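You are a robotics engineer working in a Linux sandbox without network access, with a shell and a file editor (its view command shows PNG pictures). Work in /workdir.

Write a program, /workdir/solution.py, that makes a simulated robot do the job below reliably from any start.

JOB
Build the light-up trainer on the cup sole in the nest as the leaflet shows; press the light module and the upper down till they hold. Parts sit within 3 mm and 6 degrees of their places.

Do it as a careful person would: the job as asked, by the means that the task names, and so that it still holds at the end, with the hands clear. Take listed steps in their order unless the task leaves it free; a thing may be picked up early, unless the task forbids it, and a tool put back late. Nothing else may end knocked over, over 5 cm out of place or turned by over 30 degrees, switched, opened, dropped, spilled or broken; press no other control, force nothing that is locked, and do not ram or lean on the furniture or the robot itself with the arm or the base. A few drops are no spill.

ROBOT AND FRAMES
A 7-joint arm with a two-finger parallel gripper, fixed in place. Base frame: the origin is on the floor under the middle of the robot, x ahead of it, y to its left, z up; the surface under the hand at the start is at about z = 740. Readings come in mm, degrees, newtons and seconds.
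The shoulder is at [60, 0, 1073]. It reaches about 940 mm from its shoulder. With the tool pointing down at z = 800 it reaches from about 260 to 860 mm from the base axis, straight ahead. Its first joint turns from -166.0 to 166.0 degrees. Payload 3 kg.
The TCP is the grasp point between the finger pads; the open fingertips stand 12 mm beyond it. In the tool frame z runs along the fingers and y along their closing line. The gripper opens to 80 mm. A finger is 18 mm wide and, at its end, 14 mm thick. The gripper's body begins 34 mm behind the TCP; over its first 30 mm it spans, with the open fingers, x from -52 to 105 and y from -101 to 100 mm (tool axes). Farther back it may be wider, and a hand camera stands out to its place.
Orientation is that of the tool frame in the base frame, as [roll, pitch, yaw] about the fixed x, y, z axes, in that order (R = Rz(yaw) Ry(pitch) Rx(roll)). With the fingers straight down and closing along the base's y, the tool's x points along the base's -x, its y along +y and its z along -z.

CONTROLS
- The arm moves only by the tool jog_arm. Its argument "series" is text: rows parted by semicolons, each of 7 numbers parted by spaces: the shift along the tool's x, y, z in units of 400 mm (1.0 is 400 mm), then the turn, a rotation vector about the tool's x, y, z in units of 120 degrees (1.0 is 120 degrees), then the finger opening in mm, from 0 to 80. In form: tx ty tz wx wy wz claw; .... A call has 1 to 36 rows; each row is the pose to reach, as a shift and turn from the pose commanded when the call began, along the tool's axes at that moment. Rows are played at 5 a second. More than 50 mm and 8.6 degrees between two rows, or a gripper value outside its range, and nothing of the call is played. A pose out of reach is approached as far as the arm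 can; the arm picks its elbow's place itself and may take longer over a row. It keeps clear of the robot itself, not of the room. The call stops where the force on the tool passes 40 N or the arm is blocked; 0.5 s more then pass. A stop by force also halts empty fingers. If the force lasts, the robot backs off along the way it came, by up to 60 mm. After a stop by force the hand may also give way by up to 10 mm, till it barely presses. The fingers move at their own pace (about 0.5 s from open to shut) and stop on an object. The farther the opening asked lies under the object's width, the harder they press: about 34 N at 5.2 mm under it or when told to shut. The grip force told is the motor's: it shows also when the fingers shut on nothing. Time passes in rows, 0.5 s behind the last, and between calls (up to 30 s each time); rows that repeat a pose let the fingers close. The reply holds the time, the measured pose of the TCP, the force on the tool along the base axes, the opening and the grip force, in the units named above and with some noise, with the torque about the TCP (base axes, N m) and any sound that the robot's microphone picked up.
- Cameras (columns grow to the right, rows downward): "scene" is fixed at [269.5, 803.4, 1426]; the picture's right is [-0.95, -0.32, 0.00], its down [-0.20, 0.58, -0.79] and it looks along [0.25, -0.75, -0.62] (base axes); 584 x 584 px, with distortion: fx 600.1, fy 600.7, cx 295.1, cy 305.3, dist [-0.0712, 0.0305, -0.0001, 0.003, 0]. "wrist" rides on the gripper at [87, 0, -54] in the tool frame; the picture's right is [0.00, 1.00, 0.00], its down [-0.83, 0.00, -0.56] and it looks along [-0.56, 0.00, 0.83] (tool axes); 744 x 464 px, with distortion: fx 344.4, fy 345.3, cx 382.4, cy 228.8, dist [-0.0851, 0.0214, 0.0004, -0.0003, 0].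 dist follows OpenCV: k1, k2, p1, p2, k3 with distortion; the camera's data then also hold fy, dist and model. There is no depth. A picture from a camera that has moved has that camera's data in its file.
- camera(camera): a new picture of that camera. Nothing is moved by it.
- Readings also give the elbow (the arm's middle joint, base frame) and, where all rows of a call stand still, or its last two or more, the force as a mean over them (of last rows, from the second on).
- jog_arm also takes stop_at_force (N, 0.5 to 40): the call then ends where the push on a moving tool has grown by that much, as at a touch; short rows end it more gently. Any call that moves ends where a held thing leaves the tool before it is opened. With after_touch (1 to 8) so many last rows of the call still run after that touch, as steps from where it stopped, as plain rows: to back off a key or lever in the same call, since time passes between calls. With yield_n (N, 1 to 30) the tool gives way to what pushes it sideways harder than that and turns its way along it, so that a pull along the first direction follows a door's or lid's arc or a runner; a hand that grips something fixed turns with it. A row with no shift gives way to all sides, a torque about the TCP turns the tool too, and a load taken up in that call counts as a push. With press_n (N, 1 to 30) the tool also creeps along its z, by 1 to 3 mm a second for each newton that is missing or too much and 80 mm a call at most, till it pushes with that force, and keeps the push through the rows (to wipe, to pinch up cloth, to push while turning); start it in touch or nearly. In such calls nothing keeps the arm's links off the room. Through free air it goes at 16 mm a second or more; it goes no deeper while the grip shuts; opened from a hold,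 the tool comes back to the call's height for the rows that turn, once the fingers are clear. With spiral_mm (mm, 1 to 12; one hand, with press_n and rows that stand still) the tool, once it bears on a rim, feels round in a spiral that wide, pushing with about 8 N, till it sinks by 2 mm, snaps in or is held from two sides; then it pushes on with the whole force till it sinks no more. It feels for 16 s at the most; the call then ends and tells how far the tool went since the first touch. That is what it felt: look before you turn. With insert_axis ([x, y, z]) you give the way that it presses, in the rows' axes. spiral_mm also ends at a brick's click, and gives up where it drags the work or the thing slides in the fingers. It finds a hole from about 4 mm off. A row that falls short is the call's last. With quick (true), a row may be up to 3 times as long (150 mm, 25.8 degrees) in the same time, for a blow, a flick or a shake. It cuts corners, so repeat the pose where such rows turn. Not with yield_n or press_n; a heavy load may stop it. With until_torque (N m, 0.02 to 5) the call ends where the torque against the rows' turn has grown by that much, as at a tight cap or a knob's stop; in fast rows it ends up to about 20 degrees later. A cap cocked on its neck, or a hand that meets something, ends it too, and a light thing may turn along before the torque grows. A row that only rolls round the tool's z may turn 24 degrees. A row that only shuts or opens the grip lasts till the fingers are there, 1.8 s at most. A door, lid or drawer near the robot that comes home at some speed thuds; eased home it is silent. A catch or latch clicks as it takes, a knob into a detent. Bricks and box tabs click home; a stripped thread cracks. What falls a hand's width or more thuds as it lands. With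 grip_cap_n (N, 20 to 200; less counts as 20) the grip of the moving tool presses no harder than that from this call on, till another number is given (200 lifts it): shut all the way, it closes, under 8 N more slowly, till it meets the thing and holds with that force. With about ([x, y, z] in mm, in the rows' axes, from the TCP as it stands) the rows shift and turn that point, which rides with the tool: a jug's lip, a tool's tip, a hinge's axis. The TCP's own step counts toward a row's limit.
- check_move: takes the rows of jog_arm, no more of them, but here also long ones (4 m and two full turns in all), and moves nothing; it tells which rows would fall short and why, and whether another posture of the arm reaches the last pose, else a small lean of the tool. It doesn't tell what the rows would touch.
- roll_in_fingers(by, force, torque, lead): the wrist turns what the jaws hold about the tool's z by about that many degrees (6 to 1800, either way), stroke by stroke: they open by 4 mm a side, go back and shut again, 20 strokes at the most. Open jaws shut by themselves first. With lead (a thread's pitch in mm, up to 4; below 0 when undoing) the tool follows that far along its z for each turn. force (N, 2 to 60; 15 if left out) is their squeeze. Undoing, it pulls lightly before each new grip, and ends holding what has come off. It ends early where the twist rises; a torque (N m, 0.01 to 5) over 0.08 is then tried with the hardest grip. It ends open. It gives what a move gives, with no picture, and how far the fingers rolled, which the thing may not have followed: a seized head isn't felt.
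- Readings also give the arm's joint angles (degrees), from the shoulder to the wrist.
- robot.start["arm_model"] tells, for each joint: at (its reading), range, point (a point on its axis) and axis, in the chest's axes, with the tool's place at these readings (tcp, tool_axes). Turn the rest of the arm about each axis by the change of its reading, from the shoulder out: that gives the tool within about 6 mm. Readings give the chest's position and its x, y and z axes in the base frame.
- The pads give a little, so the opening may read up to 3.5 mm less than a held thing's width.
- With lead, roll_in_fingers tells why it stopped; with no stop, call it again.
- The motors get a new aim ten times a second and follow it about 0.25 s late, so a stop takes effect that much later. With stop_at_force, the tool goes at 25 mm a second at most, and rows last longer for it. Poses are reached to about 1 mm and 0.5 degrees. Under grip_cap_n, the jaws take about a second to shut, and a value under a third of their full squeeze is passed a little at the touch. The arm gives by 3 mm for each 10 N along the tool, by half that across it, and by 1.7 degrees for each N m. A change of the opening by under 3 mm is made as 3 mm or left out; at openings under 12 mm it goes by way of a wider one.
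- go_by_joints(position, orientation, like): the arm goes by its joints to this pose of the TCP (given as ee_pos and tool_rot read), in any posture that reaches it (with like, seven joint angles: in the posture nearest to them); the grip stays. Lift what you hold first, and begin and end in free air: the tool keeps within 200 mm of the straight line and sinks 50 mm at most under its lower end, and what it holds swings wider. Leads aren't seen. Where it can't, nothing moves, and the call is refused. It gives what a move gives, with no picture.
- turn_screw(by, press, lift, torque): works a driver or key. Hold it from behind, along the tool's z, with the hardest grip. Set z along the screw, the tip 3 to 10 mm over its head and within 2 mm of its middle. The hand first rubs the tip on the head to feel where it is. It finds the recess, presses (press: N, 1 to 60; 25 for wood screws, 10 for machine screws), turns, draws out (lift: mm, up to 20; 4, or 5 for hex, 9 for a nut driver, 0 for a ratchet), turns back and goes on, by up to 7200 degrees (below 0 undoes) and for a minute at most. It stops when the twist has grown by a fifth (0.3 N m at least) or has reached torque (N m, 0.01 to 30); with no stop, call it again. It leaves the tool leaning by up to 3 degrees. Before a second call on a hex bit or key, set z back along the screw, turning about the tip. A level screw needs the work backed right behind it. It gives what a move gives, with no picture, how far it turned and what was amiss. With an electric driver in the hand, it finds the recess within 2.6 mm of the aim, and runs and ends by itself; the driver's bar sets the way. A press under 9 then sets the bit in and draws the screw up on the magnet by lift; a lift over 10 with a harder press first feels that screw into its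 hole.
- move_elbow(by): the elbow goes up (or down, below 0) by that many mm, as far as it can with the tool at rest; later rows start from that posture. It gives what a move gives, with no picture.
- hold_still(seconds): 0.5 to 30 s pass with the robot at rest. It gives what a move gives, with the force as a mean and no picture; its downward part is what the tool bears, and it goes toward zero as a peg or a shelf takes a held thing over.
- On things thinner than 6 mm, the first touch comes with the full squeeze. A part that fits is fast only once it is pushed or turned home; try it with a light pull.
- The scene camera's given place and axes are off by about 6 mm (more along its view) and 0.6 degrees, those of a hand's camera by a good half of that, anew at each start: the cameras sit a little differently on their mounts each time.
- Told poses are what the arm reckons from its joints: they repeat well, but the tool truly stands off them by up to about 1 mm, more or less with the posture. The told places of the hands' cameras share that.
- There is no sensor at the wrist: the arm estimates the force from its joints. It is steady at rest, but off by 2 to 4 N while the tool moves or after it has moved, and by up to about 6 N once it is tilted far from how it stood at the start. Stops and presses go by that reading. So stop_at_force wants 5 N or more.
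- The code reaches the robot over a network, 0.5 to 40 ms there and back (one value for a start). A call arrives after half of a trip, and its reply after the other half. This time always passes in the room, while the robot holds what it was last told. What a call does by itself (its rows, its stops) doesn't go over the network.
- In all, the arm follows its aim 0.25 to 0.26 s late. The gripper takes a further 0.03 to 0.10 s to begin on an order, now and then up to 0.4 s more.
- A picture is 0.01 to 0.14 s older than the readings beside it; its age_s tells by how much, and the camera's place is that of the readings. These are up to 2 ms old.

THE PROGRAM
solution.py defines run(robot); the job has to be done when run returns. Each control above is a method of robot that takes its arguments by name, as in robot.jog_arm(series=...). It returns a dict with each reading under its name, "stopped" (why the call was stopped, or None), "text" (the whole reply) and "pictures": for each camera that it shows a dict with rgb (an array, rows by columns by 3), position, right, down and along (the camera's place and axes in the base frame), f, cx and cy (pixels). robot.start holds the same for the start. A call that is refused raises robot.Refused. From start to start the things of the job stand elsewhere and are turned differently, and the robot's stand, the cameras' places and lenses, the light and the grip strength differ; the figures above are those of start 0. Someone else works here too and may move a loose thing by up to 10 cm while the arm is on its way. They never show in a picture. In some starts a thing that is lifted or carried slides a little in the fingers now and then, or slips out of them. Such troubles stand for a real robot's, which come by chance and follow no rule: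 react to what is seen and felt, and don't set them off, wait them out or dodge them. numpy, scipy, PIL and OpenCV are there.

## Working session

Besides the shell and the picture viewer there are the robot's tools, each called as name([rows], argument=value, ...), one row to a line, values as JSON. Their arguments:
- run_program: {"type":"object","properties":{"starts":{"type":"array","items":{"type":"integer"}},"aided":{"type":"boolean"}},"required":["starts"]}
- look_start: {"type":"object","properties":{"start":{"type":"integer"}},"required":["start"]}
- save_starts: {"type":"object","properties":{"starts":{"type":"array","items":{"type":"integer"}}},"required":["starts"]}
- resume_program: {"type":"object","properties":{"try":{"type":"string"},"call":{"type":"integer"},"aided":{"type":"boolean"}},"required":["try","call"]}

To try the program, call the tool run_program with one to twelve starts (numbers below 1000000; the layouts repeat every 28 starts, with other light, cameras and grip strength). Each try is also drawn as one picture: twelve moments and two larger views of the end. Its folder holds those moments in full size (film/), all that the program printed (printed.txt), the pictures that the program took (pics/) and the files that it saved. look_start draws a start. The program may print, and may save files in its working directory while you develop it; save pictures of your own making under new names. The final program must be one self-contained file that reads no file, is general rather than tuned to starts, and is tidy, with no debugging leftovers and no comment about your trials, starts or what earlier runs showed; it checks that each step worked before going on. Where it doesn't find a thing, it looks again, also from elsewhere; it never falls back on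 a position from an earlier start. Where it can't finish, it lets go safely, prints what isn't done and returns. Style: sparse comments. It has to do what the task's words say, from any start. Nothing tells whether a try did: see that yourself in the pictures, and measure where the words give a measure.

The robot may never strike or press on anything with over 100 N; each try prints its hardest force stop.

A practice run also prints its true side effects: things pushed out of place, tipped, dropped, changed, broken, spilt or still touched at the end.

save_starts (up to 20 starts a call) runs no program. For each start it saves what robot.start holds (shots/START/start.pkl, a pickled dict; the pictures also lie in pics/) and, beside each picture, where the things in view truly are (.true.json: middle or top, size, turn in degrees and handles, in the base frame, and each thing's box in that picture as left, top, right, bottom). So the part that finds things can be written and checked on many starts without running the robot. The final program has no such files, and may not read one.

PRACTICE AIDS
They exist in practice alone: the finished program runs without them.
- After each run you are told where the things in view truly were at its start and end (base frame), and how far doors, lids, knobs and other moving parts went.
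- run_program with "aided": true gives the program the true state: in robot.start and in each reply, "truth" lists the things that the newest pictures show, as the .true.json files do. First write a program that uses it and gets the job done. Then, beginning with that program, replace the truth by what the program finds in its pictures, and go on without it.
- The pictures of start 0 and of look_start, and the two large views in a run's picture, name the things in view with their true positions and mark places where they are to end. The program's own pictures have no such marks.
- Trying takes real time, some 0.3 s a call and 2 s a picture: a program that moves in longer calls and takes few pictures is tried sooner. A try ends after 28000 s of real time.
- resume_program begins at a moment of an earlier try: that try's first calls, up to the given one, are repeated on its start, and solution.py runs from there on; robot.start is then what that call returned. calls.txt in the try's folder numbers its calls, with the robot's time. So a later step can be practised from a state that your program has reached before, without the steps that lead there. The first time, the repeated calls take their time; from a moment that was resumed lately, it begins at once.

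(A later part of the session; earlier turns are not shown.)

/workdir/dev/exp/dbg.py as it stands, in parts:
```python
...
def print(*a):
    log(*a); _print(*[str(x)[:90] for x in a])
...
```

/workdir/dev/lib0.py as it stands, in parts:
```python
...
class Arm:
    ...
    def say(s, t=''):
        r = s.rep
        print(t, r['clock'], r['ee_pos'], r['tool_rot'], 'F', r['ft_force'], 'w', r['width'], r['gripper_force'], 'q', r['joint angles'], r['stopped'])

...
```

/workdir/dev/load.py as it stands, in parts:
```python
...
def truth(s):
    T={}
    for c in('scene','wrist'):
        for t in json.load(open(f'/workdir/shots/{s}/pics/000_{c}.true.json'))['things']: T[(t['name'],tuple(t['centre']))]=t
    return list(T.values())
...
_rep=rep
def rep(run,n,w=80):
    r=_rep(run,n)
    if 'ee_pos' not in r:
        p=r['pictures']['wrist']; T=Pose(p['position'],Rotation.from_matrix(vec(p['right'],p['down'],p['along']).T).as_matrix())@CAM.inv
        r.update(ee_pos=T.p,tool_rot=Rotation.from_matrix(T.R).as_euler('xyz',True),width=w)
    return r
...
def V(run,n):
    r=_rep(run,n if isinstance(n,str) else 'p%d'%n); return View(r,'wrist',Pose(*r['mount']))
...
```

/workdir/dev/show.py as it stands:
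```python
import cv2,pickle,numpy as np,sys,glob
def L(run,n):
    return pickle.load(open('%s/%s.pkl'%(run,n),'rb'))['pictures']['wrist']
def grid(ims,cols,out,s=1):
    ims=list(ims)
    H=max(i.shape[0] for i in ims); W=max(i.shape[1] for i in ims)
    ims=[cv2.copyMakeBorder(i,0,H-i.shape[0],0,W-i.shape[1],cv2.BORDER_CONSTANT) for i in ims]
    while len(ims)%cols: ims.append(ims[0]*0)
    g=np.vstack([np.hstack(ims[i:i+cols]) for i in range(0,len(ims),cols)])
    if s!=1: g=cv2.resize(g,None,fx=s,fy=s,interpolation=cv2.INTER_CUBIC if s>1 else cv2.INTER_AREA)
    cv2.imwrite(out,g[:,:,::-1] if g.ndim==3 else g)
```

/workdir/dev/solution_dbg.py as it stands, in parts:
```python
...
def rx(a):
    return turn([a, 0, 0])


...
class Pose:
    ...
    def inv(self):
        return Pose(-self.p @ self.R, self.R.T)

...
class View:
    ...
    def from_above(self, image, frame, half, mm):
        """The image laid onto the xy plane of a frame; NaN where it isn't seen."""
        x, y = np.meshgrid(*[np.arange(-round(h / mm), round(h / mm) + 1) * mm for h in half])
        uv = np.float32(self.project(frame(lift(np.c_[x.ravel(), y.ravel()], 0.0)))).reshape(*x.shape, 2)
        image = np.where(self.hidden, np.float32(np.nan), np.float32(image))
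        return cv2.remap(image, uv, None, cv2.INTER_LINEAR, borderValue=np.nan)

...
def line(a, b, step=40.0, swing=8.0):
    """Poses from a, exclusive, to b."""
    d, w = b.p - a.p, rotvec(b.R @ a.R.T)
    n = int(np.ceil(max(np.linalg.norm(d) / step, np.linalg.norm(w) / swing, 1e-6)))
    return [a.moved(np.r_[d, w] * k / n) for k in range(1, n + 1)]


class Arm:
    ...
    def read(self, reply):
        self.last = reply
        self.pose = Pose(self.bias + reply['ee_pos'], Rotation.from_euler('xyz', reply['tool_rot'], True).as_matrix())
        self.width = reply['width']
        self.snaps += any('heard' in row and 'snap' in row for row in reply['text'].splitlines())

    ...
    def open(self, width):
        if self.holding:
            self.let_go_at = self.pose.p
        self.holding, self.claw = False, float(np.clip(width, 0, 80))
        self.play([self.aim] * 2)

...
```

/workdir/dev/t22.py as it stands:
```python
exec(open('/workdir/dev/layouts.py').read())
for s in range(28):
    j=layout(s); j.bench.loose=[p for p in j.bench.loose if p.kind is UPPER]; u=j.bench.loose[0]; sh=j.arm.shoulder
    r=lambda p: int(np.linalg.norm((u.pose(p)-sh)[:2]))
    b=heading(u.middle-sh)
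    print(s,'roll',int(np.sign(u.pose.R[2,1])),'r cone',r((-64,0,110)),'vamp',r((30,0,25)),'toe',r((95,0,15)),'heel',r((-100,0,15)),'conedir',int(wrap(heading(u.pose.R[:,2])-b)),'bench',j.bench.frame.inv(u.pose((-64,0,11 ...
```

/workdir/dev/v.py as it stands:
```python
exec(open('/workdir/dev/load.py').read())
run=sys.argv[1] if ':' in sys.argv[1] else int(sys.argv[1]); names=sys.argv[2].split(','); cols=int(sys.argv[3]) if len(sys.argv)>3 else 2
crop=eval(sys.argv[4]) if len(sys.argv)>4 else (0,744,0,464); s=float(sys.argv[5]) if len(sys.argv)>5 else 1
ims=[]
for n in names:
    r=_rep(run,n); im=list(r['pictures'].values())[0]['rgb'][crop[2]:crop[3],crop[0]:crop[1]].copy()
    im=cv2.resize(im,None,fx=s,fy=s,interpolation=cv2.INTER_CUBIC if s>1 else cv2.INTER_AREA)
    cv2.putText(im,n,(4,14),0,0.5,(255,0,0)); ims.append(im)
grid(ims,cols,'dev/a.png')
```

View /workdir/start0/pics/000_scene.png

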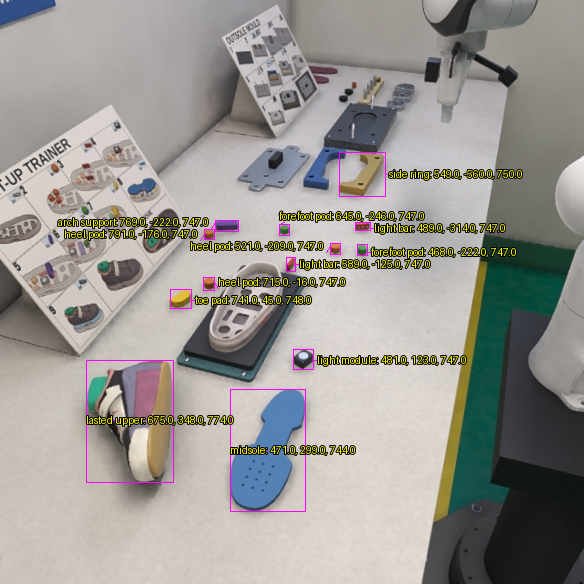

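```bash
cd /workdir; cat runs/027_start0/printed.txt | cut -c1-230 | head -150
```

```text
    4 p1 nest 0.8032891 (607.0 45.0 761.6 | 0.0 0.0 -90.0)
   27 p6 calibrated (1.6 1.0 1.5 | -0.2 0.2 -0.3) (609.7 47.7 761.5 | 0.0 0.0 -89.9) 0.11135040024534526
   56 p14 survey [('heel pod', [790.0, -176.0, 748.0], 0, 0.95), ('light bar', [588.0, -125.0, 748.0], 0, 0.86), ('forefoot pod', [644.0, -246.0, 748.0], 0, 0.94), ('arch support', [769.0, -221.0, 748.0], 0, 0.88), ('light bar', [
   60 p15 examine heel pod [((714.4 -15.4 740.0 | 0.0 0.0 8.9), 0.97), ((790.5 -175.5 740.0 | 0.0 0.0 -33.6), 0.96)]
   64 p16 last look heel pod (-0.1 0.5 0.0 | 0.0 0.0 0.0) [1.   1.   0.74] opening 36.0
   75 p17 gripped 17.9 held (-0.1 0.0 -0.0 | 0.0 0.0 0.0) seen (-1.4 -0.0 -0.5 | 0.0 1.1 -0.0) 0.98 N 23.9
   81 p18 hover heel pod slide [ 0.49  0.   -0.07] -0.7 0.98 17.9 24.0
   87 p18 lower [0. 0.] [-0.14 -0.36 -1.19] tip 3.37
   97 p18 felt [-86.1   0.    8.4] -0.93
  103 p19 sits heel pod (0.1 0.4 0.0 | 0.0 0.0 0.0) 0.69 0.98 [('heel ', -87, 0, 1, 54, 0), ('cup s', 2, 1, 5, 0, 0)]
  109 p20 examine heel pod [((790.2 -175.4 740.0 | 0.0 0.0 5.7), 0.95)]
  109 p20 shift heel pod [-14. 749. 756.  14.   4. -15.] [-30. 671. 756. 150.   8.  13.]
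  116 p21 last look heel pod (0.6 -0.3 0.0 | 0.0 0.0 0.0) [1.   1.   0.67] opening 25.9
  127 p22 gripped 18.2 held (-0.3 0.0 -0.3 | 0.0 0.0 0.0) seen (-0.8 -0.0 -1.2 | 0.0 1.1 0.0) 1.0 N 24.2
  144 p23 examine heel pod [((641.2 -332.1 740.0 | 0.0 0.0 -5.8), 0.96), ((519.3 -208.0 740.0 | 0.0 0.0 -19.4), 0.99)]
  147 p24 last look heel pod (0.3 -0.3 0.0 | 0.0 0.0 0.0) [1.  1.  0.9] opening 36.0
  156 p25 gripped 17.6 held (0.2 0.0 -0.1 | 0.0 0.0 0.0) seen (-0.7 0.0 -0.9 | 0.0 1.4 -0.0) 0.81 N 34.1
Trouble: the part left the fingers
  159 p25   at (301.2 52.0 66.9 | 179.7 -0.2 62.7) 10.9 stopped in row 7: the held thing left the tool; the commanded pose is now the measured one [('heel ', -87, 0, 1, 54, 0), ('cup s', 2, 1, 5, 0, 0)]
  172 p28 strays [((652.5 -294.4 740.4 | -1.1 -1.4 -53.0), 0.96)]
  172 p28 search heel pod ((342.2 42.2 -21.1 | -1.1 -1.4 36.9), array([341.93,  42.24, -13.58]), True) [('heel ', -87, 0, 1, 54, 0), ('cup s', 2, 1, 5, 0, 0)]
  175 p29 examine heel pod [((652.4 -294.1 740.0 | 0.0 0.0 -19.7), 0.97), ((520.2 -208.9 740.0 | 0.0 0.0 -33.3), 0.95)]
  179 p30 last look heel pod (-0.0 0.2 0.0 | 0.0 0.0 0.0) [1.   1.   0.92] opening 36.0
  191 p31 gripped 17.6 held (0.5 0.0 -0.1 | 0.0 0.0 0.0) seen (-1.1 0.0 -1.0 | -0.0 1.5 0.0) 0.82 N 33.8
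  198 p32 hover heel pod slide [-0.35 -0.    0.35] 0.0 0.84 17.6 33.5
  209 p32 lower [0. 0.] [0.2  0.26 4.38] tip 8.88
  218 p32 felt [-64.   15.5   8.4] -0.82
  222 p33 sits heel pod (-0.3 0.8 0.0 | 0.0 0.0 0.0) 0.71 1.0 [('heel ', -88, 0, 1, 54, 0), ('heel ', -63, 16, 1, -23, 0), ('cup s', 2, 1, 5, 0, 0)]
  225 p34 examine heel pod [((520.9 -209.1 740.0 | 0.0 0.0 7.7), 0.96)]
  228 p35 last look heel pod (-0.1 -0.1 0.0 | 0.0 0.0 0.0) [1.   1.   0.92] opening 36.0
  235 p36 gripped 17.6 held (0.2 0.0 -0.0 | 0.0 0.0 0.0) seen (-0.8 0.0 -0.6 | 0.0 1.4 0.0) 0.94 N 34.1
  241 p37 hover heel pod slide [ 0.03 -0.    0.11] -0.7 0.52 17.6 33.5
  251 p37 lower [0. 0.] [-0.14  0.51  3.71] tip 8.29
  261 p37 felt [-64.  -15.5   8.4] -0.91
  265 p38 sits heel pod (-0.6 0.6 0.0 | 0.0 0.0 0.0) 0.77 1.0 [('heel ', -88, 1, 1, 54, 0), ('heel ', -63, 16, 1, -23, 0), ('heel ', -63, -15, 1, -94, 0), ('cup s', 2, 1, 5, 0, 0)]
  268 p39 examine light bar [((488.2 -314.0 740.0 | 0.0 0.0 26.6), 0.94)]
  272 p40 examine light bar [((588.6 -124.7 740.0 | 0.0 0.0 85.2), 0.98)]
  272 p40 shift light bar [-13. 543. 756. -81.   0.   0.] [-19. 551. 756.  75.   0.   0.]
  279 p41 last look light bar (-0.4 0.3 0.0 | 0.0 0.0 -0.2) [0.46 1.   0.73] opening 24.4
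Trouble: the light bar has been moved
  279 p41   at (172.7 -21.7 39.6 | 179.9 -0.2 176.0) 24.0 None [('heel ', -88, 1, 1, 54, 0), ('heel ', -63, 16, 1, -23, 0), ('heel ', -63, -15, 1, -94, 0), ('cup s', 2, 1, 5, 0, 0)]
  281 p42 examine light bar [((588.3 -124.2 740.0 | 0.0 0.0 85.2), 0.88)]
  281 p42 shift light bar [-13. 543. 756. -81.   0.   0.] [-19. 551. 756. -75.   0.   0.]
  283 p43 last look light bar (-0.8 -0.2 0.0 | 0.0 0.0 -0.1) [0.39 1.   0.79] opening 24.4
Trouble: the light bar has been moved
  283 p43   at (171.5 -21.4 40.0 | 180.0 -0.2 176.0) 24.0 None [('heel ', -88, 1, 1, 54, 0), ('heel ', -63, 16, 1, -23, 0), ('heel ', -63, -15, 1, -94, 0), ('cup s', 2, 1, 5, 0, 0)]
  285 p44 examine light bar [((588.3 -124.5 740.0 | 0.0 0.0 85.2), 0.88)]
  285 p44 shift light bar [-13. 543. 756. -81.   0.   0.] [-19. 551. 756. -75.   0.   0.]
  288 p45 last look light bar (-0.5 0.1 0.0 | 0.0 0.0 -0.2) [0.42 1.   0.84] opening 24.4
Trouble: the light bar has been moved
  288 p45   at (172.0 -21.4 39.9 | -179.8 -0.1 175.8) 24.0 None [('heel ', -88, 1, 1, 54, 0), ('heel ', -63, 16, 1, -23, 0), ('heel ', -63, -15, 1, -94, 0), ('cup s', 2, 1, 5, 0, 0)]
  290 p46 examine light bar [((588.4 -124.6 740.0 | 0.0 0.0 85.1), 0.87)]
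  290 p46 shift light bar [-14. 543. 756. -80.  15.   2.] [-20. 552. 756. -74.  14.   4.]
  292 p47 last look light bar (-0.2 -0.2 0.0 | 0.0 0.0 -0.1) [0.95 1.   0.82] opening 24.4
  302 p48 gripped 7.0 held (-0.2 0.0 -0.1 | 0.0 0.0 0.0) seen (-0.5 0.0 0.0 | 0.0 0.6 -0.0) 0.5 N 34.2
  314 p49 examine light bar [((579.5 -182.4 740.0 | 0.0 0.0 86.1), 0.94)]
  319 p50 last look light bar (0.0 -0.0 0.0 | 0.0 0.0 0.1) [0.92 1.   0.86] opening 46.0
  331 p51 gripped 28.8 held (-0.8 0.0 0.3 | 0.0 0.0 0.0) seen (-1.3 -0.0 1.1 | 0.0 -1.7 0.0) 0.98 N 34.0
  336 p52 hover light bar slide [-0.05 -0.    0.07] -0.4 1.0 28.8 33.6
  344 p52 lower [0. 0.] [ 0.66 -0.06  3.27] tip 8.19
  352 p52 felt [-27.   22.    8.4] -0.41
  356 p53 sits light bar (-0.7 0.5 0.0 | 0.0 0.0 0.9) 0.57 0.91 [('light', -27, 25, 1, -179, 0), ('cup s', 1, 1, 5, 0, 0)]
  359 p54 examine light bar [((488.6 -313.4 740.0 | 0.0 0.0 24.9), 0.78)]
  363 p55 last look light bar (0.0 0.4 0.0 | 0.0 0.0 0.4) [0.85 1.   0.87] opening 46.0
  373 p56 gripped 28.8 held (-0.0 0.0 0.2 | 0.0 0.0 0.0) seen (-0.1 -0.0 0.2 | 0.0 -1.5 -0.0) 0.91 N 33.7
Trouble: the part left the fingers
  376 p56   at (291.6 -75.2 66.4 | -179.7 0.2 -141.5) 18.9 stopped in row 7: the held thing left the tool; the commanded pose is now the measured one [('light', -27, 25, 1, -179, 0), ('cup s', 1, 1, 5, 0, 0)]
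  387 p59 strays [((488.2 -234.7 740.6 | -50.6 3.5 47.0), 0.87)]
  387 p59 search light bar ((282.2 -122.0 -20.8 | -50.6 3.5 136.9), array([ 278.06, -125.99,  -16.07]), False) [('light', -27, 25, 1, -179, 0), ('cup s', 1, 1, 5, 0, 0)]
  387 p59 shift light bar [-29. 483. 754. -17.  -0.  -0.] [-31. 535. 757. 135.  -0.  -0.]
  394 p60 last look light bar (-1.5 -0.8 -1.1 | 0.2 7.1 -5.8) [0.88 1.   0.31] opening 46.3
  401 p61 gripped 28.8 held (-0.2 0.0 0.1 | 0.0 0.0 0.0) seen (-0.2 0.0 -1.3 | 0.0 -0.2 0.0) 0.11 N 34.0
  420 p62 examine light bar [((519.3 -265.3 744.0 | 90.0 0.0 12.3), 0.88)]
  420 p62 shift light bar [-31. 539. 756. 133.  20.  19.] [-30. 528. 756. 132. -33. -29.]
  424 p63 last look light bar (-0.1 0.0 -1.1 | 0.0 -0.2 -0.0) [0.9  1.   0.85] opening 46.1
  430 p64 gripped 28.8 held (-0.2 0.0 0.2 | 0.0 0.0 0.0) seen (-0.4 0.0 -0.3 | 0.0 0.4 -0.0) 0.89 N 27.2
  447 p65 examine light bar [((519.8 -270.1 740.0 | 0.0 0.0 12.5), 0.87)]
  450 p66 last look light bar (0.3 -0.1 0.0 | 0.0 0.0 -0.9) [0.83 1.   0.8 ] opening 46.0
  458 p67 gripped 28.8 held (0.1 0.0 -0.2 | 0.0 0.0 0.0) seen (-0.2 -0.0 -0.1 | 0.0 -1.1 -0.0) 0.99 N 27.3
  466 p68 hover light bar slide [-0.42  0.    0.66] -1.2 1.0 28.8 27.6
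  473 p68 lower [0. 0.] [0.1  0.05 3.46] tip 8.01
  481 p68 felt [-27.  -22.    8.4] -0.49
  489 p69 sits light bar (-0.6 -0.4 0.0 | 0.0 0.0 0.4) 0.97 1.0 [('light', -27, 25, 1, -179, 0), ('light', -27, -25, 1, 179, 0), ('cup s', 1, 0, 5, 0, 0)]
  492 p70 examine light module [((480.8 123.5 740.0 | 0.0 0.0 67.2), 0.8)]
  495 p71 last look light module (0.1 0.1 0.0 | 0.0 0.0 -0.0) [0.82 1.   0.64] opening 44.0
  507 p72 gripped 26.9 held (-0.5 0.0 -0.1 | 0.0 0.0 0.0) seen (-1.0 0.0 0.6 | 0.0 -1.3 -0.0) 0.71 N 27.1
  511 p73 hover light module slide [ 0.26 -0.   -0.13] 0.6 0.47 26.9 27.3
  525 p73 lower [0. 0.] [0.26 0.4  1.61] tip 6.13
  533 p73 felt [-29.    0.    8.4] 1.63
  535 p73 press 12 [-29.7    0.96   9.73] 0
  536 p73 press 22 [-29.58   0.76   8.73] 1
  540 p74 sits light module (-0.1 0.7 0.0 | 0.0 0.0 -0.3) 0.62 0.81 [('light', -28, 0, 2, 179, 0), ('cup s', 1, 1, 5, 0, 0)]
  547 p75 examine arch support [((768.9 -222.1 740.0 | 0.0 0.0 113.1), 0.85)]
  552 p76 last look arch support (-0.3 0.7 0.0 | 0.0 0.0 -0.4) [1.   1.   0.91] opening 34.0
  558 p77 gripped 17.0 held (0.3 0.0 -0.1 | 0.0 0.0 0.0) seen (0.4 -0.0 -0.4 | -0.0 0.9 0.0) 0.76 N 23.5
  564 p78 hover arch support slide [-0.27  0.    0.6 ] 0.3 0.82 17.0 24.0
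  572 p78 lower [0. 0.] [-0.25  0.43 -0.32] tip 4.32
  580 p78 felt [9.  0.  8.4] -0.78
  584 p79 sits arch support (-0.8 0.1 0.0 | 0.0 0.0 0.1) 1.0 1.0 [('arch ', 9, 0, 1, 0, 0), ('cup s', 1, 1, 5, 0, 0)]
  587 p80 examine forefoot pod [((644.6 -245.7 740.0 | 0.0 0.0 31.6), 0.96)]
  590 p81 last look forefoot pod (0.1 0.0 0.0 | 0.0 0.0 0.0) [1.   1.   0.85] opening 36.0
  597 p82 gripped 17.6 held (-0.0 0.0 -0.2 | 0.0 0.0 0.0) seen (-1.0 0.0 -1.2 | -0.0 0.3 -0.0) 0.81 N 34.1
  602 p83 hover forefoot pod slide [-0.28 -0.    0.27] 0.8 0.85 17.6 34.0
  614 p83 lower [0. 0.] [ 0.28 -0.22 -1.2 ] tip 3.2
  622 p83 felt [44.  20.   8.4] -1.1
  626 p84 sits forefoot pod (-0.6 -0.3 0.0 | 0.0 0.0 0.0) 0.61 0.98 [('foref', 45, 20, 1, 85, 0), ('cup s', 1, 1, 5, 0, 0)]
  630 p85 examine forefoot pod [((464.1 -219.0 740.0 | 0.0 0.0 33.3), 0.97)]
  632 p86 last look forefoot pod (0.3 -0.2 0.0 | 0.0 0.0 0.0) [1.   1.   0.84] opening 36.0
  642 p87 gripped 17.3 held (0.1 0.0 0.1 | 0.0 0.0 0.0) seen (-0.6 0.0 -0.7 | -0.0 1.3 -0.0) 0.88 N 33.7
  647 p88 hover forefoot pod slide [ 1.01 -0.   -0.41] -0.8 0.54 17.3 33.9
  658 p88 lower [0. 0.] [-0.12  0.16 -1.1 ] tip 3.65
  666 p88 felt [ 44.  -16.    8.4] -0.15
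  670 p89 sits forefoot pod (-0.1 -0.0 0.0 | 0.0 0.0 0.0) 0.71 1.0 [('foref', 45, -16, 1, 45, 0), ('foref', 44, 20, 1, 85, 0), ('cup s', 1, 1, 5, 0, 0)]
  672 p90 examine toe pad [((741.5 45.3 740.0 | 0.0 0.0 159.8), 0.92)]
  672 p90 shift toe pad [  4. 683. 756. -32.   0.   0.] [-16. 666. 756. -12.   0.   0.]
  676 p91 last look toe pad (-0.2 0.5 0.0 | 0.0 0.0 -0.1) [1.   1.   0.94] opening 59.0
  682 p92 gripped 40.0 held (0.3 0.0 -0.1 | 0.0 0.0 0.0) seen (0.3 0.0 -0.7 | 0.0 -0.2 -0.0) 0.76 N 31.3
  696 p93 examine toe pad [((698.5 -182.7 740.0 | 0.0 0.0 159.7), 0.95)]
  701 p94 last look toe pad (0.1 0.2 0.0 | 0.0 0.0 -0.1) [1.   1.   0.89] opening 38.0
  713 p95 gripped 19.8 held (-0.2 0.0 -0.0 | 0.0 0.0 0.0) seen (0.5 -0.0 -1.8 | -0.0 1.1 -0.0) 0.93 N 32.9
  721 p96 hover toe pad slide [-0.19 -0.    0.49] -0.7 0.64 19.8 33.4
  726 p96 lower [0. 0.] [ 0.09  0.29 -0.79] tip 3.77
  735 p96 felt [80.   4.1  8.4] -0.63
  739 p97 sits toe pad (1.7 0.1 0.0 | 0.0 0.0 0.9) 0.55 1.0 [('toe p', 82, 4, 1, 0, 0), ('cup s', 2, 1, 5, 0, 0)]
  743 p98 examine midsole [((471.2 298.6 740.0 | 0.0 0.0 90.9), 1.0)]
  748 p99 last look midsole (-0.2 -0.4 0.0 | 0.0 0.0 -0.0) [1.   0.91 0.6 ] opening 56.6
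  755 p100 gripped 34.6 held (0.4 0.0 0.3 | 0.0 0.0 0.0) seen (-0.5 0.0 1.4 | 0.0 0.4 0.0) 0.4 N 28.9
  767 p101 hover midsole slide [ 0.43 -0.   -0.31] 0.2 0.42 34.6 29.0
  774 p101 lower [0. 0.] [-0.02  0.26  0.09] tip 10.28
  786 p101 felt [65.   0.  16.4] -0.82
  794 p101 felt [-70.    0.   16.4] -0.52
  798 p102 sits midsole (-1.3 -0.1 0.0 | 0.0 0.0 0.1) 0.65 1.0 [('midso', 1, 1, 13, 0, 0), ('cup s', 2, 1, 5, 0, 0)]
  801 p103 examine lasted upper [((621.4 324.9 780.5 | 96.0 -5.4 113.9), 0.95)]
  805 p104   refined (621.6 325.1 779.8 | 95.7 -5.5 113.8)
  805 p104 shift lasted upper [ 24. 759. 762. 180.   6.   6.] [ 31. 617. 858.  89. -83.   2.]
  812 p105 last look lasted upper (-0.1 -0.0 -0.1 | -0.0 -0.0 0.0) [0.96 0.66 0.63] opening 79.0
  818 p106 gripped 60.8 held (0.1 0.0 0.1 | 0.0 0.0 0.0) seen (-0.5 0.0 -0.5 | 0.0 -0.3 -0.0) 0.56 N 33.8
  840 p107 examine lasted upper [((648.4 341.0 740.0 | 0.0 0.0 29.5), 0.96)]
  842 p108 last look lasted upper (0.1 0.1 0.0 | 0.0 0.0 -0.1) [0.98 1.   0.59] opening 79.0
  848 p109 gripped 60.8 held (0.4 0.0 0.0 | 0.0 0.0 0.0) seen (1.5 0.0 -1.1 | 0.0 -1.1 0.0) 0.55 N 34.0
  856 p110 hover lasted upper slide [-0.23 -0.    0.17] 0.1 0.5 60.8 33.9
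  866 p110 lower [0. 0.] [-0.48 -0.8   1.65] tip 120.08
  875 p110 felt [-50.    0.  131.4] 2.28
  877 p110 press 12 [-49.77   1.82 133.48] 0
  879 p110 press 22 [-49.77   2.32 131.78] 1
  883 p111 sits lasted upper (-0.4 0.1 0.0 | 0.0 0.0 0.0) 0.81 0.93 [('laste', 1, 1, 75, 0, 0), ('cup s', 2, 1, 5, 0, 0)]
The trainer is built.
```

```bash
cd /workdir; time python dev/t22.py; grep -n "upper" runs/027_start1/printed.txt | cut -c1-200 | head -20; grep -n "upper" runs/027_start3/printed.txt | cut -c1-200 | head
```

```text
0 roll 1 r cone 754 vamp 677 toe 679 heel 661 conedir -4 bench [-277.  130.] (30, [24.0, 759.0, 763.0, 180.0, 5.0, 6.0], [30.0, 617.0, 858.0, 90.0, -83.0, -1.0])
1 roll 1 r cone 868 vamp 788 toe 788 heel 775 conedir -3 bench [-308.  178.] (None, 0)
2 roll 1 r cone 803 vamp 747 toe 763 heel 703 conedir -16 bench [ 39. 181.] (None, 0)
3 roll 1 r cone 953 vamp 833 toe 794 heel 896 conedir 30 bench [-386.  299.] (None, 0)
4 roll 1 r cone 733 vamp 656 toe 660 heel 639 conedir -5 bench [-358.   26.] (30, [120.0, 737.0, 763.0, 179.0, 5.0, 6.0], [126.0, 619.0, 858.0, 84.0, -82.0, 9.0])
5 roll 1 r cone 955 vamp 843 toe 778 heel 967 conedir 74 bench [-396.  301.] (None, 0)
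6 roll 1 r cone 859 vamp 808 toe 826 heel 758 conedir -19 bench [-114.  186.] (None, 0)
7 roll 1 r cone 715 vamp 825 toe 860 heel 798 conedir -159 bench [-390.   18.] (18, [72.0, 712.0, 763.0, 199.0, 7.0, -41.0], [65.0, 710.0, 858.0, 25.0, 20.0, -43.0])
8 roll 1 r cone 845 vamp 849 toe 893 heel 750 conedir -44 bench [-219.  135.] (None, 0)
9 roll 1 r cone 755 vamp 788 toe 775 heel 855 conedir 154 bench [-319.   37.] (16, [25.0, 753.0, 763.0, 150.0, -29.0, -39.0], [22.0, 679.0, 858.0, 8.0, 6.0, -41.0])
10 roll 1 r cone 777 vamp 785 toe 760 heel 872 conedir 143 bench [-385.   60.] (16, [39.0, 775.0, 763.0, 139.0, -36.0, -32.0], [31.0, 688.0, 858.0, -1.0, -1.0, -41.0])
11 roll 1 r cone 782 vamp 758 toe 790 heel 682 conedir -32 bench [-170.  150.] (30, [57.0, 787.0, 763.0, -26.0, 8.0, 3.0], [66.0, 717.0, 858.0, 24.0, 33.0, -76.0])
12 roll 1 r cone 792 vamp 915 toe 976 heel 814 conedir -120 bench [-288.   65.] (16, [67.0, 791.0, 763.0, -117.0, 40.0, -27.0], [67.0, 685.0, 858.0, -7.0, -5.0, -41.0])
13 roll 1 r cone 801 vamp 855 toe 853 heel 902 conedir 165 bench [-326.   35.] (16, [81.0, 798.0, 763.0, 162.0, -21.0, -44.0], [80.0, 667.0, 858.0, 10.0, 7.0, -40.0])
14 roll 1 r cone 898 vamp 867 toe 895 heel 797 conedir -28 bench [-250.  137.] (None, 0)
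15 roll 1 r cone 751 vamp 869 toe 932 heel 757 conedir -112 bench [-331.   56.] (16, [70.0, 750.0, 763.0, -108.0, 44.0, -21.0], [68.0, 675.0, 858.0, -8.0, -6.0, -41.0])
16 roll 1 r cone 962 vamp 841 toe 801 heel 908 conedir 32 bench [-359.  259.] (None, 0)
17 roll 1 r cone 759 vamp 873 toe 910 heel 838 conedir -156 bench [-198.  -14.] (26, [76.0, 756.0, 763.0, 21.0, 1.0, -19.0], [87.0, 575.0, 858.0, 63.0, -63.0, 32.0])
18 roll 1 r cone 811 vamp 763 toe 713 heel 883 conedir 116 bench [-456.  124.] (16, [34.0, 810.0, 763.0, 113.0, -46.0, -13.0], [22.0, 698.0, 858.0, 8.0, 6.0, -41.0])
19 roll 1 r cone 858 vamp 845 toe 881 heel 759 conedir -36 bench [-279.  222.] (None, 0)
20 roll 1 r cone 862 vamp 844 toe 806 heel 948 conedir 131 bench [-439.   66.] (26, [84.0, 861.0, 763.0, 124.0, -37.0, -31.0], [77.0, 703.0, 858.0, 3.0, 1.0, -41.0])
21 roll 1 r cone 889 vamp 831 toe 844 heel 789 conedir -15 bench [-239.  188.] (None, 0)
22 roll 1 r cone 736 vamp 797 toe 800 heel 837 conedir 168 bench [-438.    4.] (16, [41.0, 733.0, 763.0, 165.0, -18.0, -45.0], [30.0, 678.0, 858.0, 0.0, 0.0, -41.0])
23 roll 1 r cone 815 vamp 776 toe 800 heel 713 conedir -25 bench [-148.  161.] (None, 1)
24 roll 1 r cone 887 vamp 835 toe 852 heel 786 conedir -18 bench [-163.  197.] (None, 0)
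25 roll 1 r cone 743 vamp 826 toe 841 heel 841 conedir -179 bench [-337.    6.] (22, [35.0, 740.0, 763.0, -3.0, -7.0, -31.0], [39.0, 618.0, 858.0, 51.0, -45.0, 37.0])
26 roll 1 r cone 750 vamp 790 toe 781 heel 851 conedir 158 bench [-335.   67.] (16, [70.0, 747.0, 763.0, 154.0, -26.0, -40.0], [65.0, 679.0, 858.0, -5.0, -4.0, -41.0])
27 roll 1 r cone 817 vamp 871 toe 868 heel 918 conedir 164 bench [-317.   27.] (16, [76.0, 813.0, 763.0, 161.0, -21.0, -43.0], [74.0, 662.0, 858.0, -14.0, -10.0, -40.0])
3:   54 p14 survey [('arch support', [651.0, 509.0, 748.0], 0, 0.89), ('toe pad', [746.0, 434.0, 748.0], 0, 0.92), ('heel pod', [596.0, 374.0, 748.0], 0, 0.93), ('light bar', [597.0, 160.0, 748.0], 0,
124:  815 p97 examine lasted upper [((279.0 729.0 780.5 | 96.0 -5.4 159.7), 0.98)]
126:Trouble: the lasted upper cannot be taken where it lies
128:  823 p99 examine lasted upper [((278.9 728.6 780.5 | 96.0 -5.4 159.7), 0.99)]
130:Trouble: the lasted upper cannot be taken where it lies
132:  832 p101 examine lasted upper [((278.9 728.9 780.5 | 96.0 -5.4 159.7), 0.98)]
134:Trouble: the lasted upper cannot be taken where it lies
136:  840 p103 examine lasted upper [((278.9 728.6 780.5 | 96.0 -5.4 159.7), 0.98)]
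138:Trouble: the lasted upper cannot be taken where it lies
140:  849 p105 examine lasted upper [((278.8 728.9 780.5 | 96.0 -5.4 159.7), 0.99)]
142:Trouble: the lasted upper cannot be taken where it lies
144:  857 p107 examine lasted upper [((278.7 728.8 780.5 | 96.0 -5.4 159.7), 0.98)]
146:Trouble: the lasted upper cannot be taken where it lies
148:  866 p109 examine lasted upper [((279.0 728.8 780.5 | 96.0 -5.4 159.7), 0.98)]
150:Trouble: the lasted upper cannot be taken where it lies
152:  874 p111 examine lasted upper [((279.0 728.9 780.5 | 96.0 -5.4 159.7), 0.98)]
154:Trouble: the lasted upper cannot be taken where it lies
156:  883 p113 examine lasted upper [((278.9 728.7 780.5 | 96.0 -5.4 159.7), 0.98)]
158:Trouble: the lasted upper cannot be taken where it lies
160:Not done: fitting the upper
3:   51 p14 survey [('heel pod', [765.0, -264.0, 748.0], 0, 0.94), ('heel pod', [826.0, -256.0, 748.0], 0, 0.94), ('light bar', [739.0, -209.0, 748.0], 0, 0.86), ('toe pad', [676.0, -219.0, 748.0], 0,
100:  638 p83 examine lasted upper [((799.2 371.9 780.5 | 96.0 -5.4 149.2), 0.98)]
103:  640 p84 examine lasted upper [((799.2 371.9 780.5 | 96.0 -5.4 149.2), 0.98)]
106:  642 p85 examine lasted upper [((799.2 372.0 780.5 | 96.0 -5.4 149.2), 0.98)]
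109:  644 p86 examine lasted upper [((799.2 371.9 780.5 | 96.0 -5.4 149.2), 0.98)]
112:  646 p87 examine lasted upper [((799.2 371.9 780.5 | 96.0 -5.4 149.2), 0.98)]
115:  648 p88 examine lasted upper [((799.2 371.9 780.5 | 96.0 -5.4 149.2), 0.98)]
118:  650 p89 examine lasted upper [((799.2 371.9 780.5 | 96.0 -5.4 149.2), 0.98)]
121:  652 p90 examine lasted upper [((799.2 372.0 780.5 | 96.0 -5.4 149.2), 0.98)]
124:  654 p91 examine lasted upper [((799.2 371.9 780.5 | 96.0 -5.4 149.2), 0.98)]
real	0m12.626s
user	0m14.331s
sys	0m0.220s
```

```bash
cd /workdir; python dev/v.py 27:0 p103,p104,p105,p106,p107,p108 2; python - <<'E'
exec(open('/workdir/dev/load.py').read())
for t in truth(0):
    if t['name'] in('lasted upper','midsole','cup sole'): print(t)
E
```

```text
{'name': 'midsole', 'centre': [471.0, 299.0, 744.0], 'size': [215.0, 81.0, 8.0], 'yaw': 91.0, 'tilt': 0, 'foot_top_z': [740.0, 748.0]}
{'name': 'lasted upper', 'centre': [675.0, 348.0, 774.0], 'size': [218.0, 83.0, 116.0], 'yaw': 114.0, 'tilt': 96, 'foot_top_z': [718.0, 830.0], 'box': [736, 318, 768, 377]}
```

View /workdir/dev/a.png

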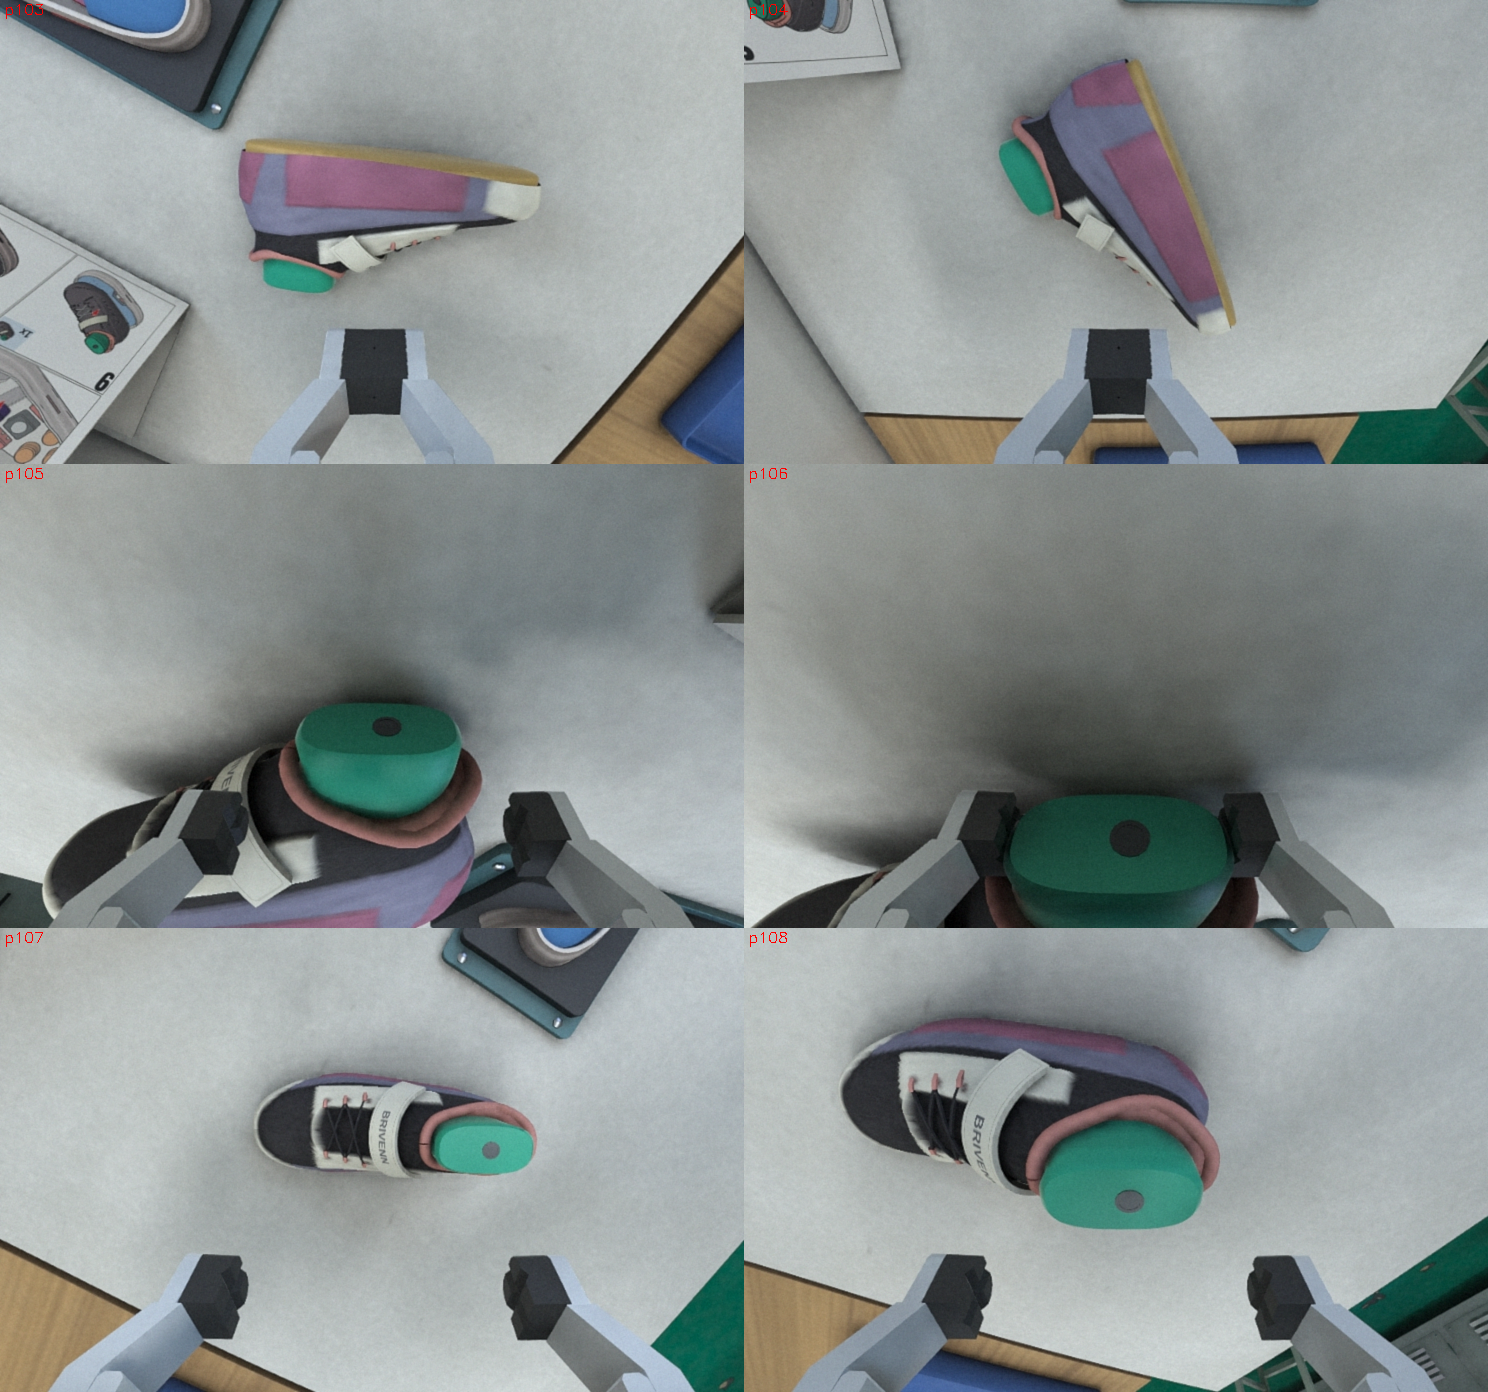

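```bash
cd /workdir; python - <<'E'
exec(open('/workdir/dev/load.py').read())
pose=Pose((621.6,325.1,779.8),Rotation.from_euler('xyz',[95.7,-5.5,113.8],True).as_matrix())
ims=[]
for n in (103,104):
    v=V('27:0',n); print(pose.inv(v.eye.p))
    fr=pose@Pose((0,3,60),rx(90))   # x, z plane
    im=np.dstack([v.from_above(v.rgb[...,c],fr,(130,75),0.25) for c in range(3)])
    im=np.uint8(np.clip(np.nan_to_num(im)*190,0,255))[::-1].copy()
    for x in range(-120,121,20):
        cv2.line(im,(int((x+130)*4),0),(int((x+130)*4),600),(255,255,0),1); cv2.putText(im,str(x),(int((x+130)*4),12),0,0.4,(255,0,0))
    for z in range(0,130,20):
        r=int((135-z)*4); cv2.line(im,(0,r),(1040,r),(255,255,0),1); cv2.putText(im,str(z),(0,r),0,0.4,(255,0,0))
    ims.append(im)
grid(ims,1,'dev/a.png')
for n in (105,106,107,108,109,110,111):
    r=_rep('27:0','p%d'%n); print(n,r['ft_force'],r['torque'],r['tool_rot'])
E
tail -60 runs/027_start0/calls.txt | cut -c1-200 | head -50
```

```text
[ 19.1  253.18 -32.94]
[-95.01 239.44 -20.28]
105 [-0.2, 0.1, -0.4] [-0.19, 0.12, 0.07] [-174.2, 5.8, 24.7]
106 [-0.7, 1.0, 1.3] [-0.2, -0.04, 0.05] [-174.6, 5.4, 24.2]
107 [-1.8, -0.7, 0.0] [-0.05, 0.0, 0.19] [179.7, -20.4, -59.8]
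108 [-2.2, 0.2, 0.9] [-0.15, -0.09, 0.11] [179.5, -0.4, -60.7]
109 [-0.1, 1.0, 2.1] [-0.29, 0.24, 0.11] [179.7, -0.4, -60.4]
110 [-0.9, 0.0, -3.1] [0.01, 0.15, 0.06] [-179.5, -0.1, -179.8]
111 [-2.0, 0.7, 0.8] [-0.24, -0.1, 0.0] [180.0, -26.0, 179.9]
549 793.5 s jog_arm
550 795.1 s jog_arm
551 797.6 s jog_arm
552 797.6 s camera
553 801.0 s jog_arm
554 801.0 s camera
555 804.4 s jog_arm
556 805.2 s move_elbow
557 805.2 s camera
558 810.5 s jog_arm
559 811.8 s move_elbow
560 811.8 s camera
561 812.9 s jog_arm
562 815.0 s jog_arm
563 816.0 s jog_arm
564 817.1 s jog_arm
565 818.0 s jog_arm
566 818.0 s camera
567 819.5 s jog_arm
568 827.1 s jog_arm
569 828.1 s move_elbow
570 829.3 s jog_arm
571 831.5 s jog_arm
572 832.7 s jog_arm
573 833.8 s jog_arm
574 834.7 s jog_arm
575 836.4 s jog_arm
576 839.8 s jog_arm
577 839.8 s camera
578 842.0 s jog_arm
579 842.0 s camera
580 843.0 s jog_arm
581 845.1 s jog_arm
582 846.0 s jog_arm
583 847.1 s jog_arm
584 848.0 s jog_arm
585 848.0 s camera
586 849.6 s jog_arm
587 856.1 s jog_arm
588 856.1 s camera
589 857.5 s jog_arm
590 858.6 s jog_arm
591 859.7 s jog_arm
592 860.8 s jog_arm
593 862.0 s jog_arm
594 863.1 s jog_arm
595 865.1 s jog_arm
596 866.3 s jog_arm
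597 867.4 s jog_arm
598 869.1 s jog_arm
```

View /workdir/dev/a.png

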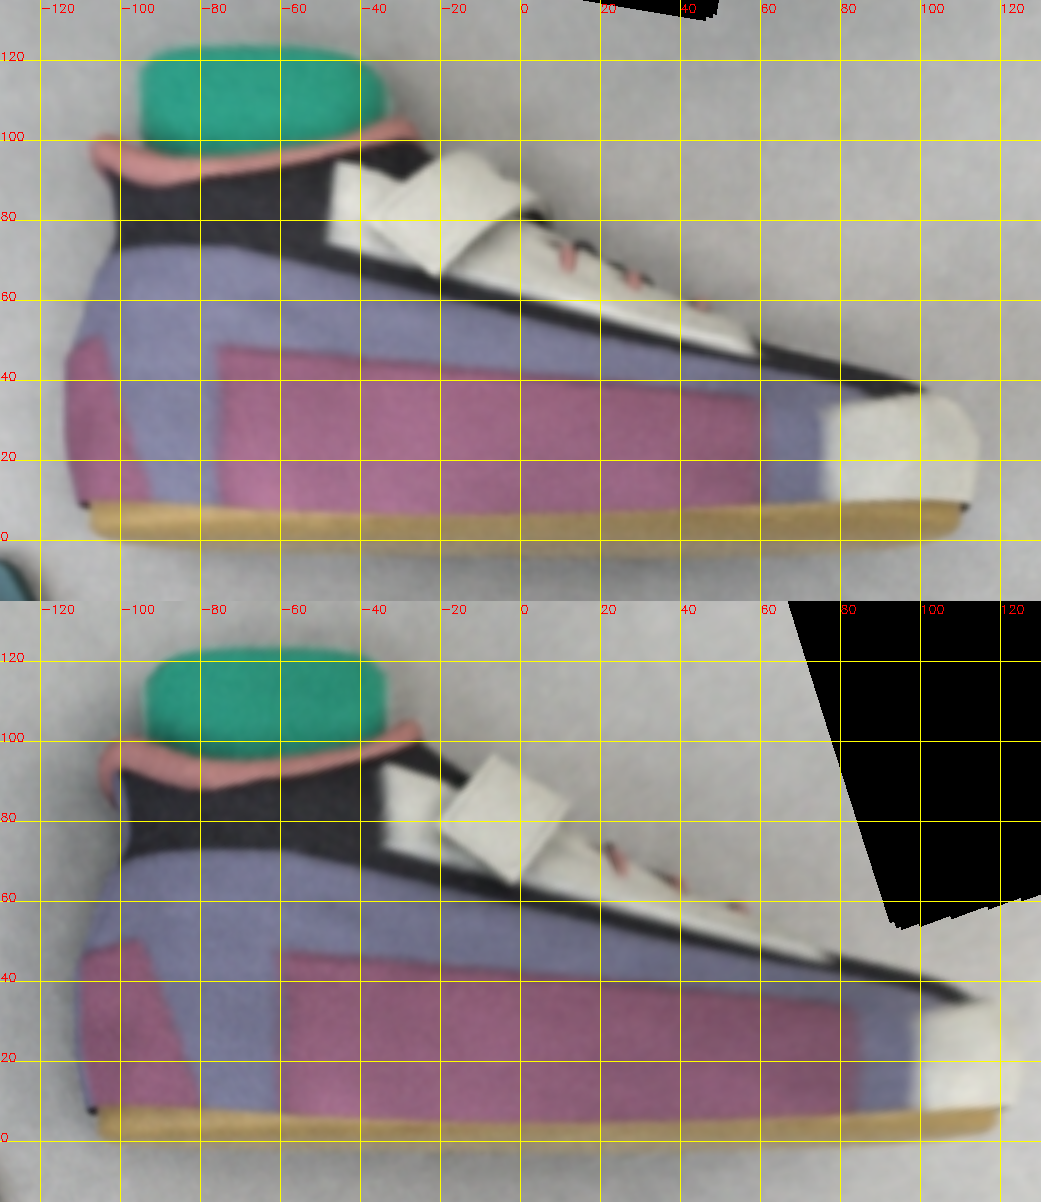

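```bash
cd /workdir; ls -t dev/exp | head; f=$(ls -t dev/exp/* | grep -v dbg | head -1); cat $f; sed -n 1,3p runs/027_start1/printed.txt | cut -c1-200; sed -n 1,3p runs/027_start3/printed.txt | cut -c1-200; awk '/camera/{n++; if(n==96||n==97)print n,$0}' runs/027_start1/calls.txt;  awk '/camera/{n++; if(n==82||n==83)print n,$0}' runs/027_start3/calls.txt; sed -n 118,126p runs/027_start1/printed.txt | cut -c1-250
```

```text
dbg.py
e14.py
e13.py
e12.py
e11.py
e10.py
e9.py
e8.py
e7.py
e6.py
def exact(arm, pose, within=0.3):
    arm.move(pose); off = np.zeros(3)
    for k in range(6):
        e = arm.pose.p - pose.p
        if np.linalg.norm(e[:2]) < within: break
        off -= 0.6 * e
        arm.play([pose + off + 2.5 * UP, pose + off, pose + off])
    return k
def tt(arm, name, sole):
    return [(sole.inv(t['centre']).round(1).tolist(), int(wrap(t['yaw'] - sole.yaw)), t['tilt'], t['foot_top_z']) for t in arm.truth if t['name'] == name]
def heard(arm):
    return [l for l in arm.last['text'].split('\n') if 'heard' in l]
def run(robot):
    arm = Arm(robot); arm.mount = Pose((1.9, 1.1, 1.6), turn([-0.2, 0.2, -0.3]))
    sole = flat(609.8, 47.7, 761.5, -90)
    U = flat(439, -186, 740, 154)
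    keep(arm, 'x'); print(tt(arm, 'lasted upper', U))
    G = pointing((-64.6, -1.2, 114), 90)
    arm.claw = 76
    hop(arm, U @ G + 30 * UP, 880); keep(arm, 'a'); exact(arm, U @ G); arm.grip(0); say(arm); keep(arm, 'b'); print(tt(arm, 'lasted upper', U))
    held = arm.pose.inv @ U
    arm.move(arm.aim + 30 * UP, 8); keep(arm, 'c'); print(tt(arm, 'lasted upper', U))
    S = sole @ flat(0.65, 1.23, 16.3, 0)
    T = S @ held.inv
    hop(arm, T + 25 * UP, 920); keep(arm, 'd'); keep(arm, 's', 'scene'); print(tt(arm, 'lasted upper', sole))
    exact(arm, T + 12 * UP); keep(arm, 'e'); print(tt(arm, 'lasted upper', sole))
    arm.touch(T - 4 * UP, 8); say(arm); print(T.inv @ arm.pose); keep(arm, 'f'); print(tt(arm, 'lasted upper', sole))
    arm.grip(76); arm.move(arm.aim + 40 * UP); keep(arm, 'g'); print(tt(arm, 'lasted upper', sole), tt(arm, 'cup sole', sole), tt(arm, 'midsole', sole))
    arm.grip(0)
    P = sole @ pointing((-50, 0, 16.3 + 115 + 12), 90)
    arm.move(P + 15 * UP); arm.touch(P - 5 * UP); print(P.inv @ arm.pose)
    for f in (10, 15, 20, 25, 30):
        arm.play([arm.aim] * 6, press_n=f); print(' press', f, P.inv @ arm.pose, arm.force, heard(arm))
    arm.move(P + 50 * UP); keep(arm, 'h'); keep(arm, 's2', 'scene'); print(tt(arm, 'lasted upper', sole), tt(arm, 'cup sole', sole))
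    3 p1 nest 0.75465673 (469.9 468.6 761.6 | 0.0 0.0 -44.0)
   23 p6 calibrated (-1.4 -0.0 -8.7 | 0.3 0.1 0.1) (468.5 465.3 761.2 | 0.0 0.0 -44.8) 0.08822114972800721
   54 p14 survey [('arch support', [651.0, 509.0, 748.0], 0, 0.89), ('toe pad', [746.0, 434.0, 748.0], 0, 0.92), ('heel pod', [596.0, 374.0, 748.0], 0, 0.93), ('light bar', [597.0, 160.0, 748.0], 0, 0
    3 p1 nest 0.7942459 (614.0 48.0 761.6 | 0.0 0.0 -90.0)
   22 p6 calibrated (0.5 -2.8 -2.8 | 0.1 -0.1 -0.3) (610.2 47.0 761.2 | 0.0 0.0 -89.9) 0.10411727636373469
   51 p14 survey [('heel pod', [765.0, -264.0, 748.0], 0, 0.94), ('heel pod', [826.0, -256.0, 748.0], 0, 0.94), ('light bar', [739.0, -209.0, 748.0], 0, 0.86), ('toe pad', [676.0, -219.0, 748.0], 0, 0
96 556 809.4 s camera
97 558 815.2 s camera
82 439 629.8 s camera
83 442 638.2 s camera
  765 p94 gripped 34.2 held (0.0 0.0 -0.0 | 0.0 0.0 0.0) seen (-0.8 -0.0 1.1 | 0.0 0.0 0.0) 0.46 N 35.5
  778 p95 hover midsole slide [ 0.17  0.   -0.14] 0.1 0.47 34.2 34.3
  784 p95 lower [0. 0.] [-0.6   0.15  0.19] tip 10.07
  798 p95 felt [65.   0.  16.4] -1.13
  805 p95 felt [-70.    0.   16.4] -0.83
  809 p96 sits midsole (-0.7 0.1 0.0 | 0.0 0.0 -0.1) 0.66 1.0 [('midso', 1, 1, 13, 0, 0), ('cup s', 2, 0, 5, 0, 0)]
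  815 p97 examine lasted upper [((279.0 729.0 780.5 | 96.0 -5.4 159.7), 0.98)]
  820 p98   refined (278.6 729.1 779.2 | 95.5 -5.4 159.5)
Trouble: the lasted upper cannot be taken where it lies
```

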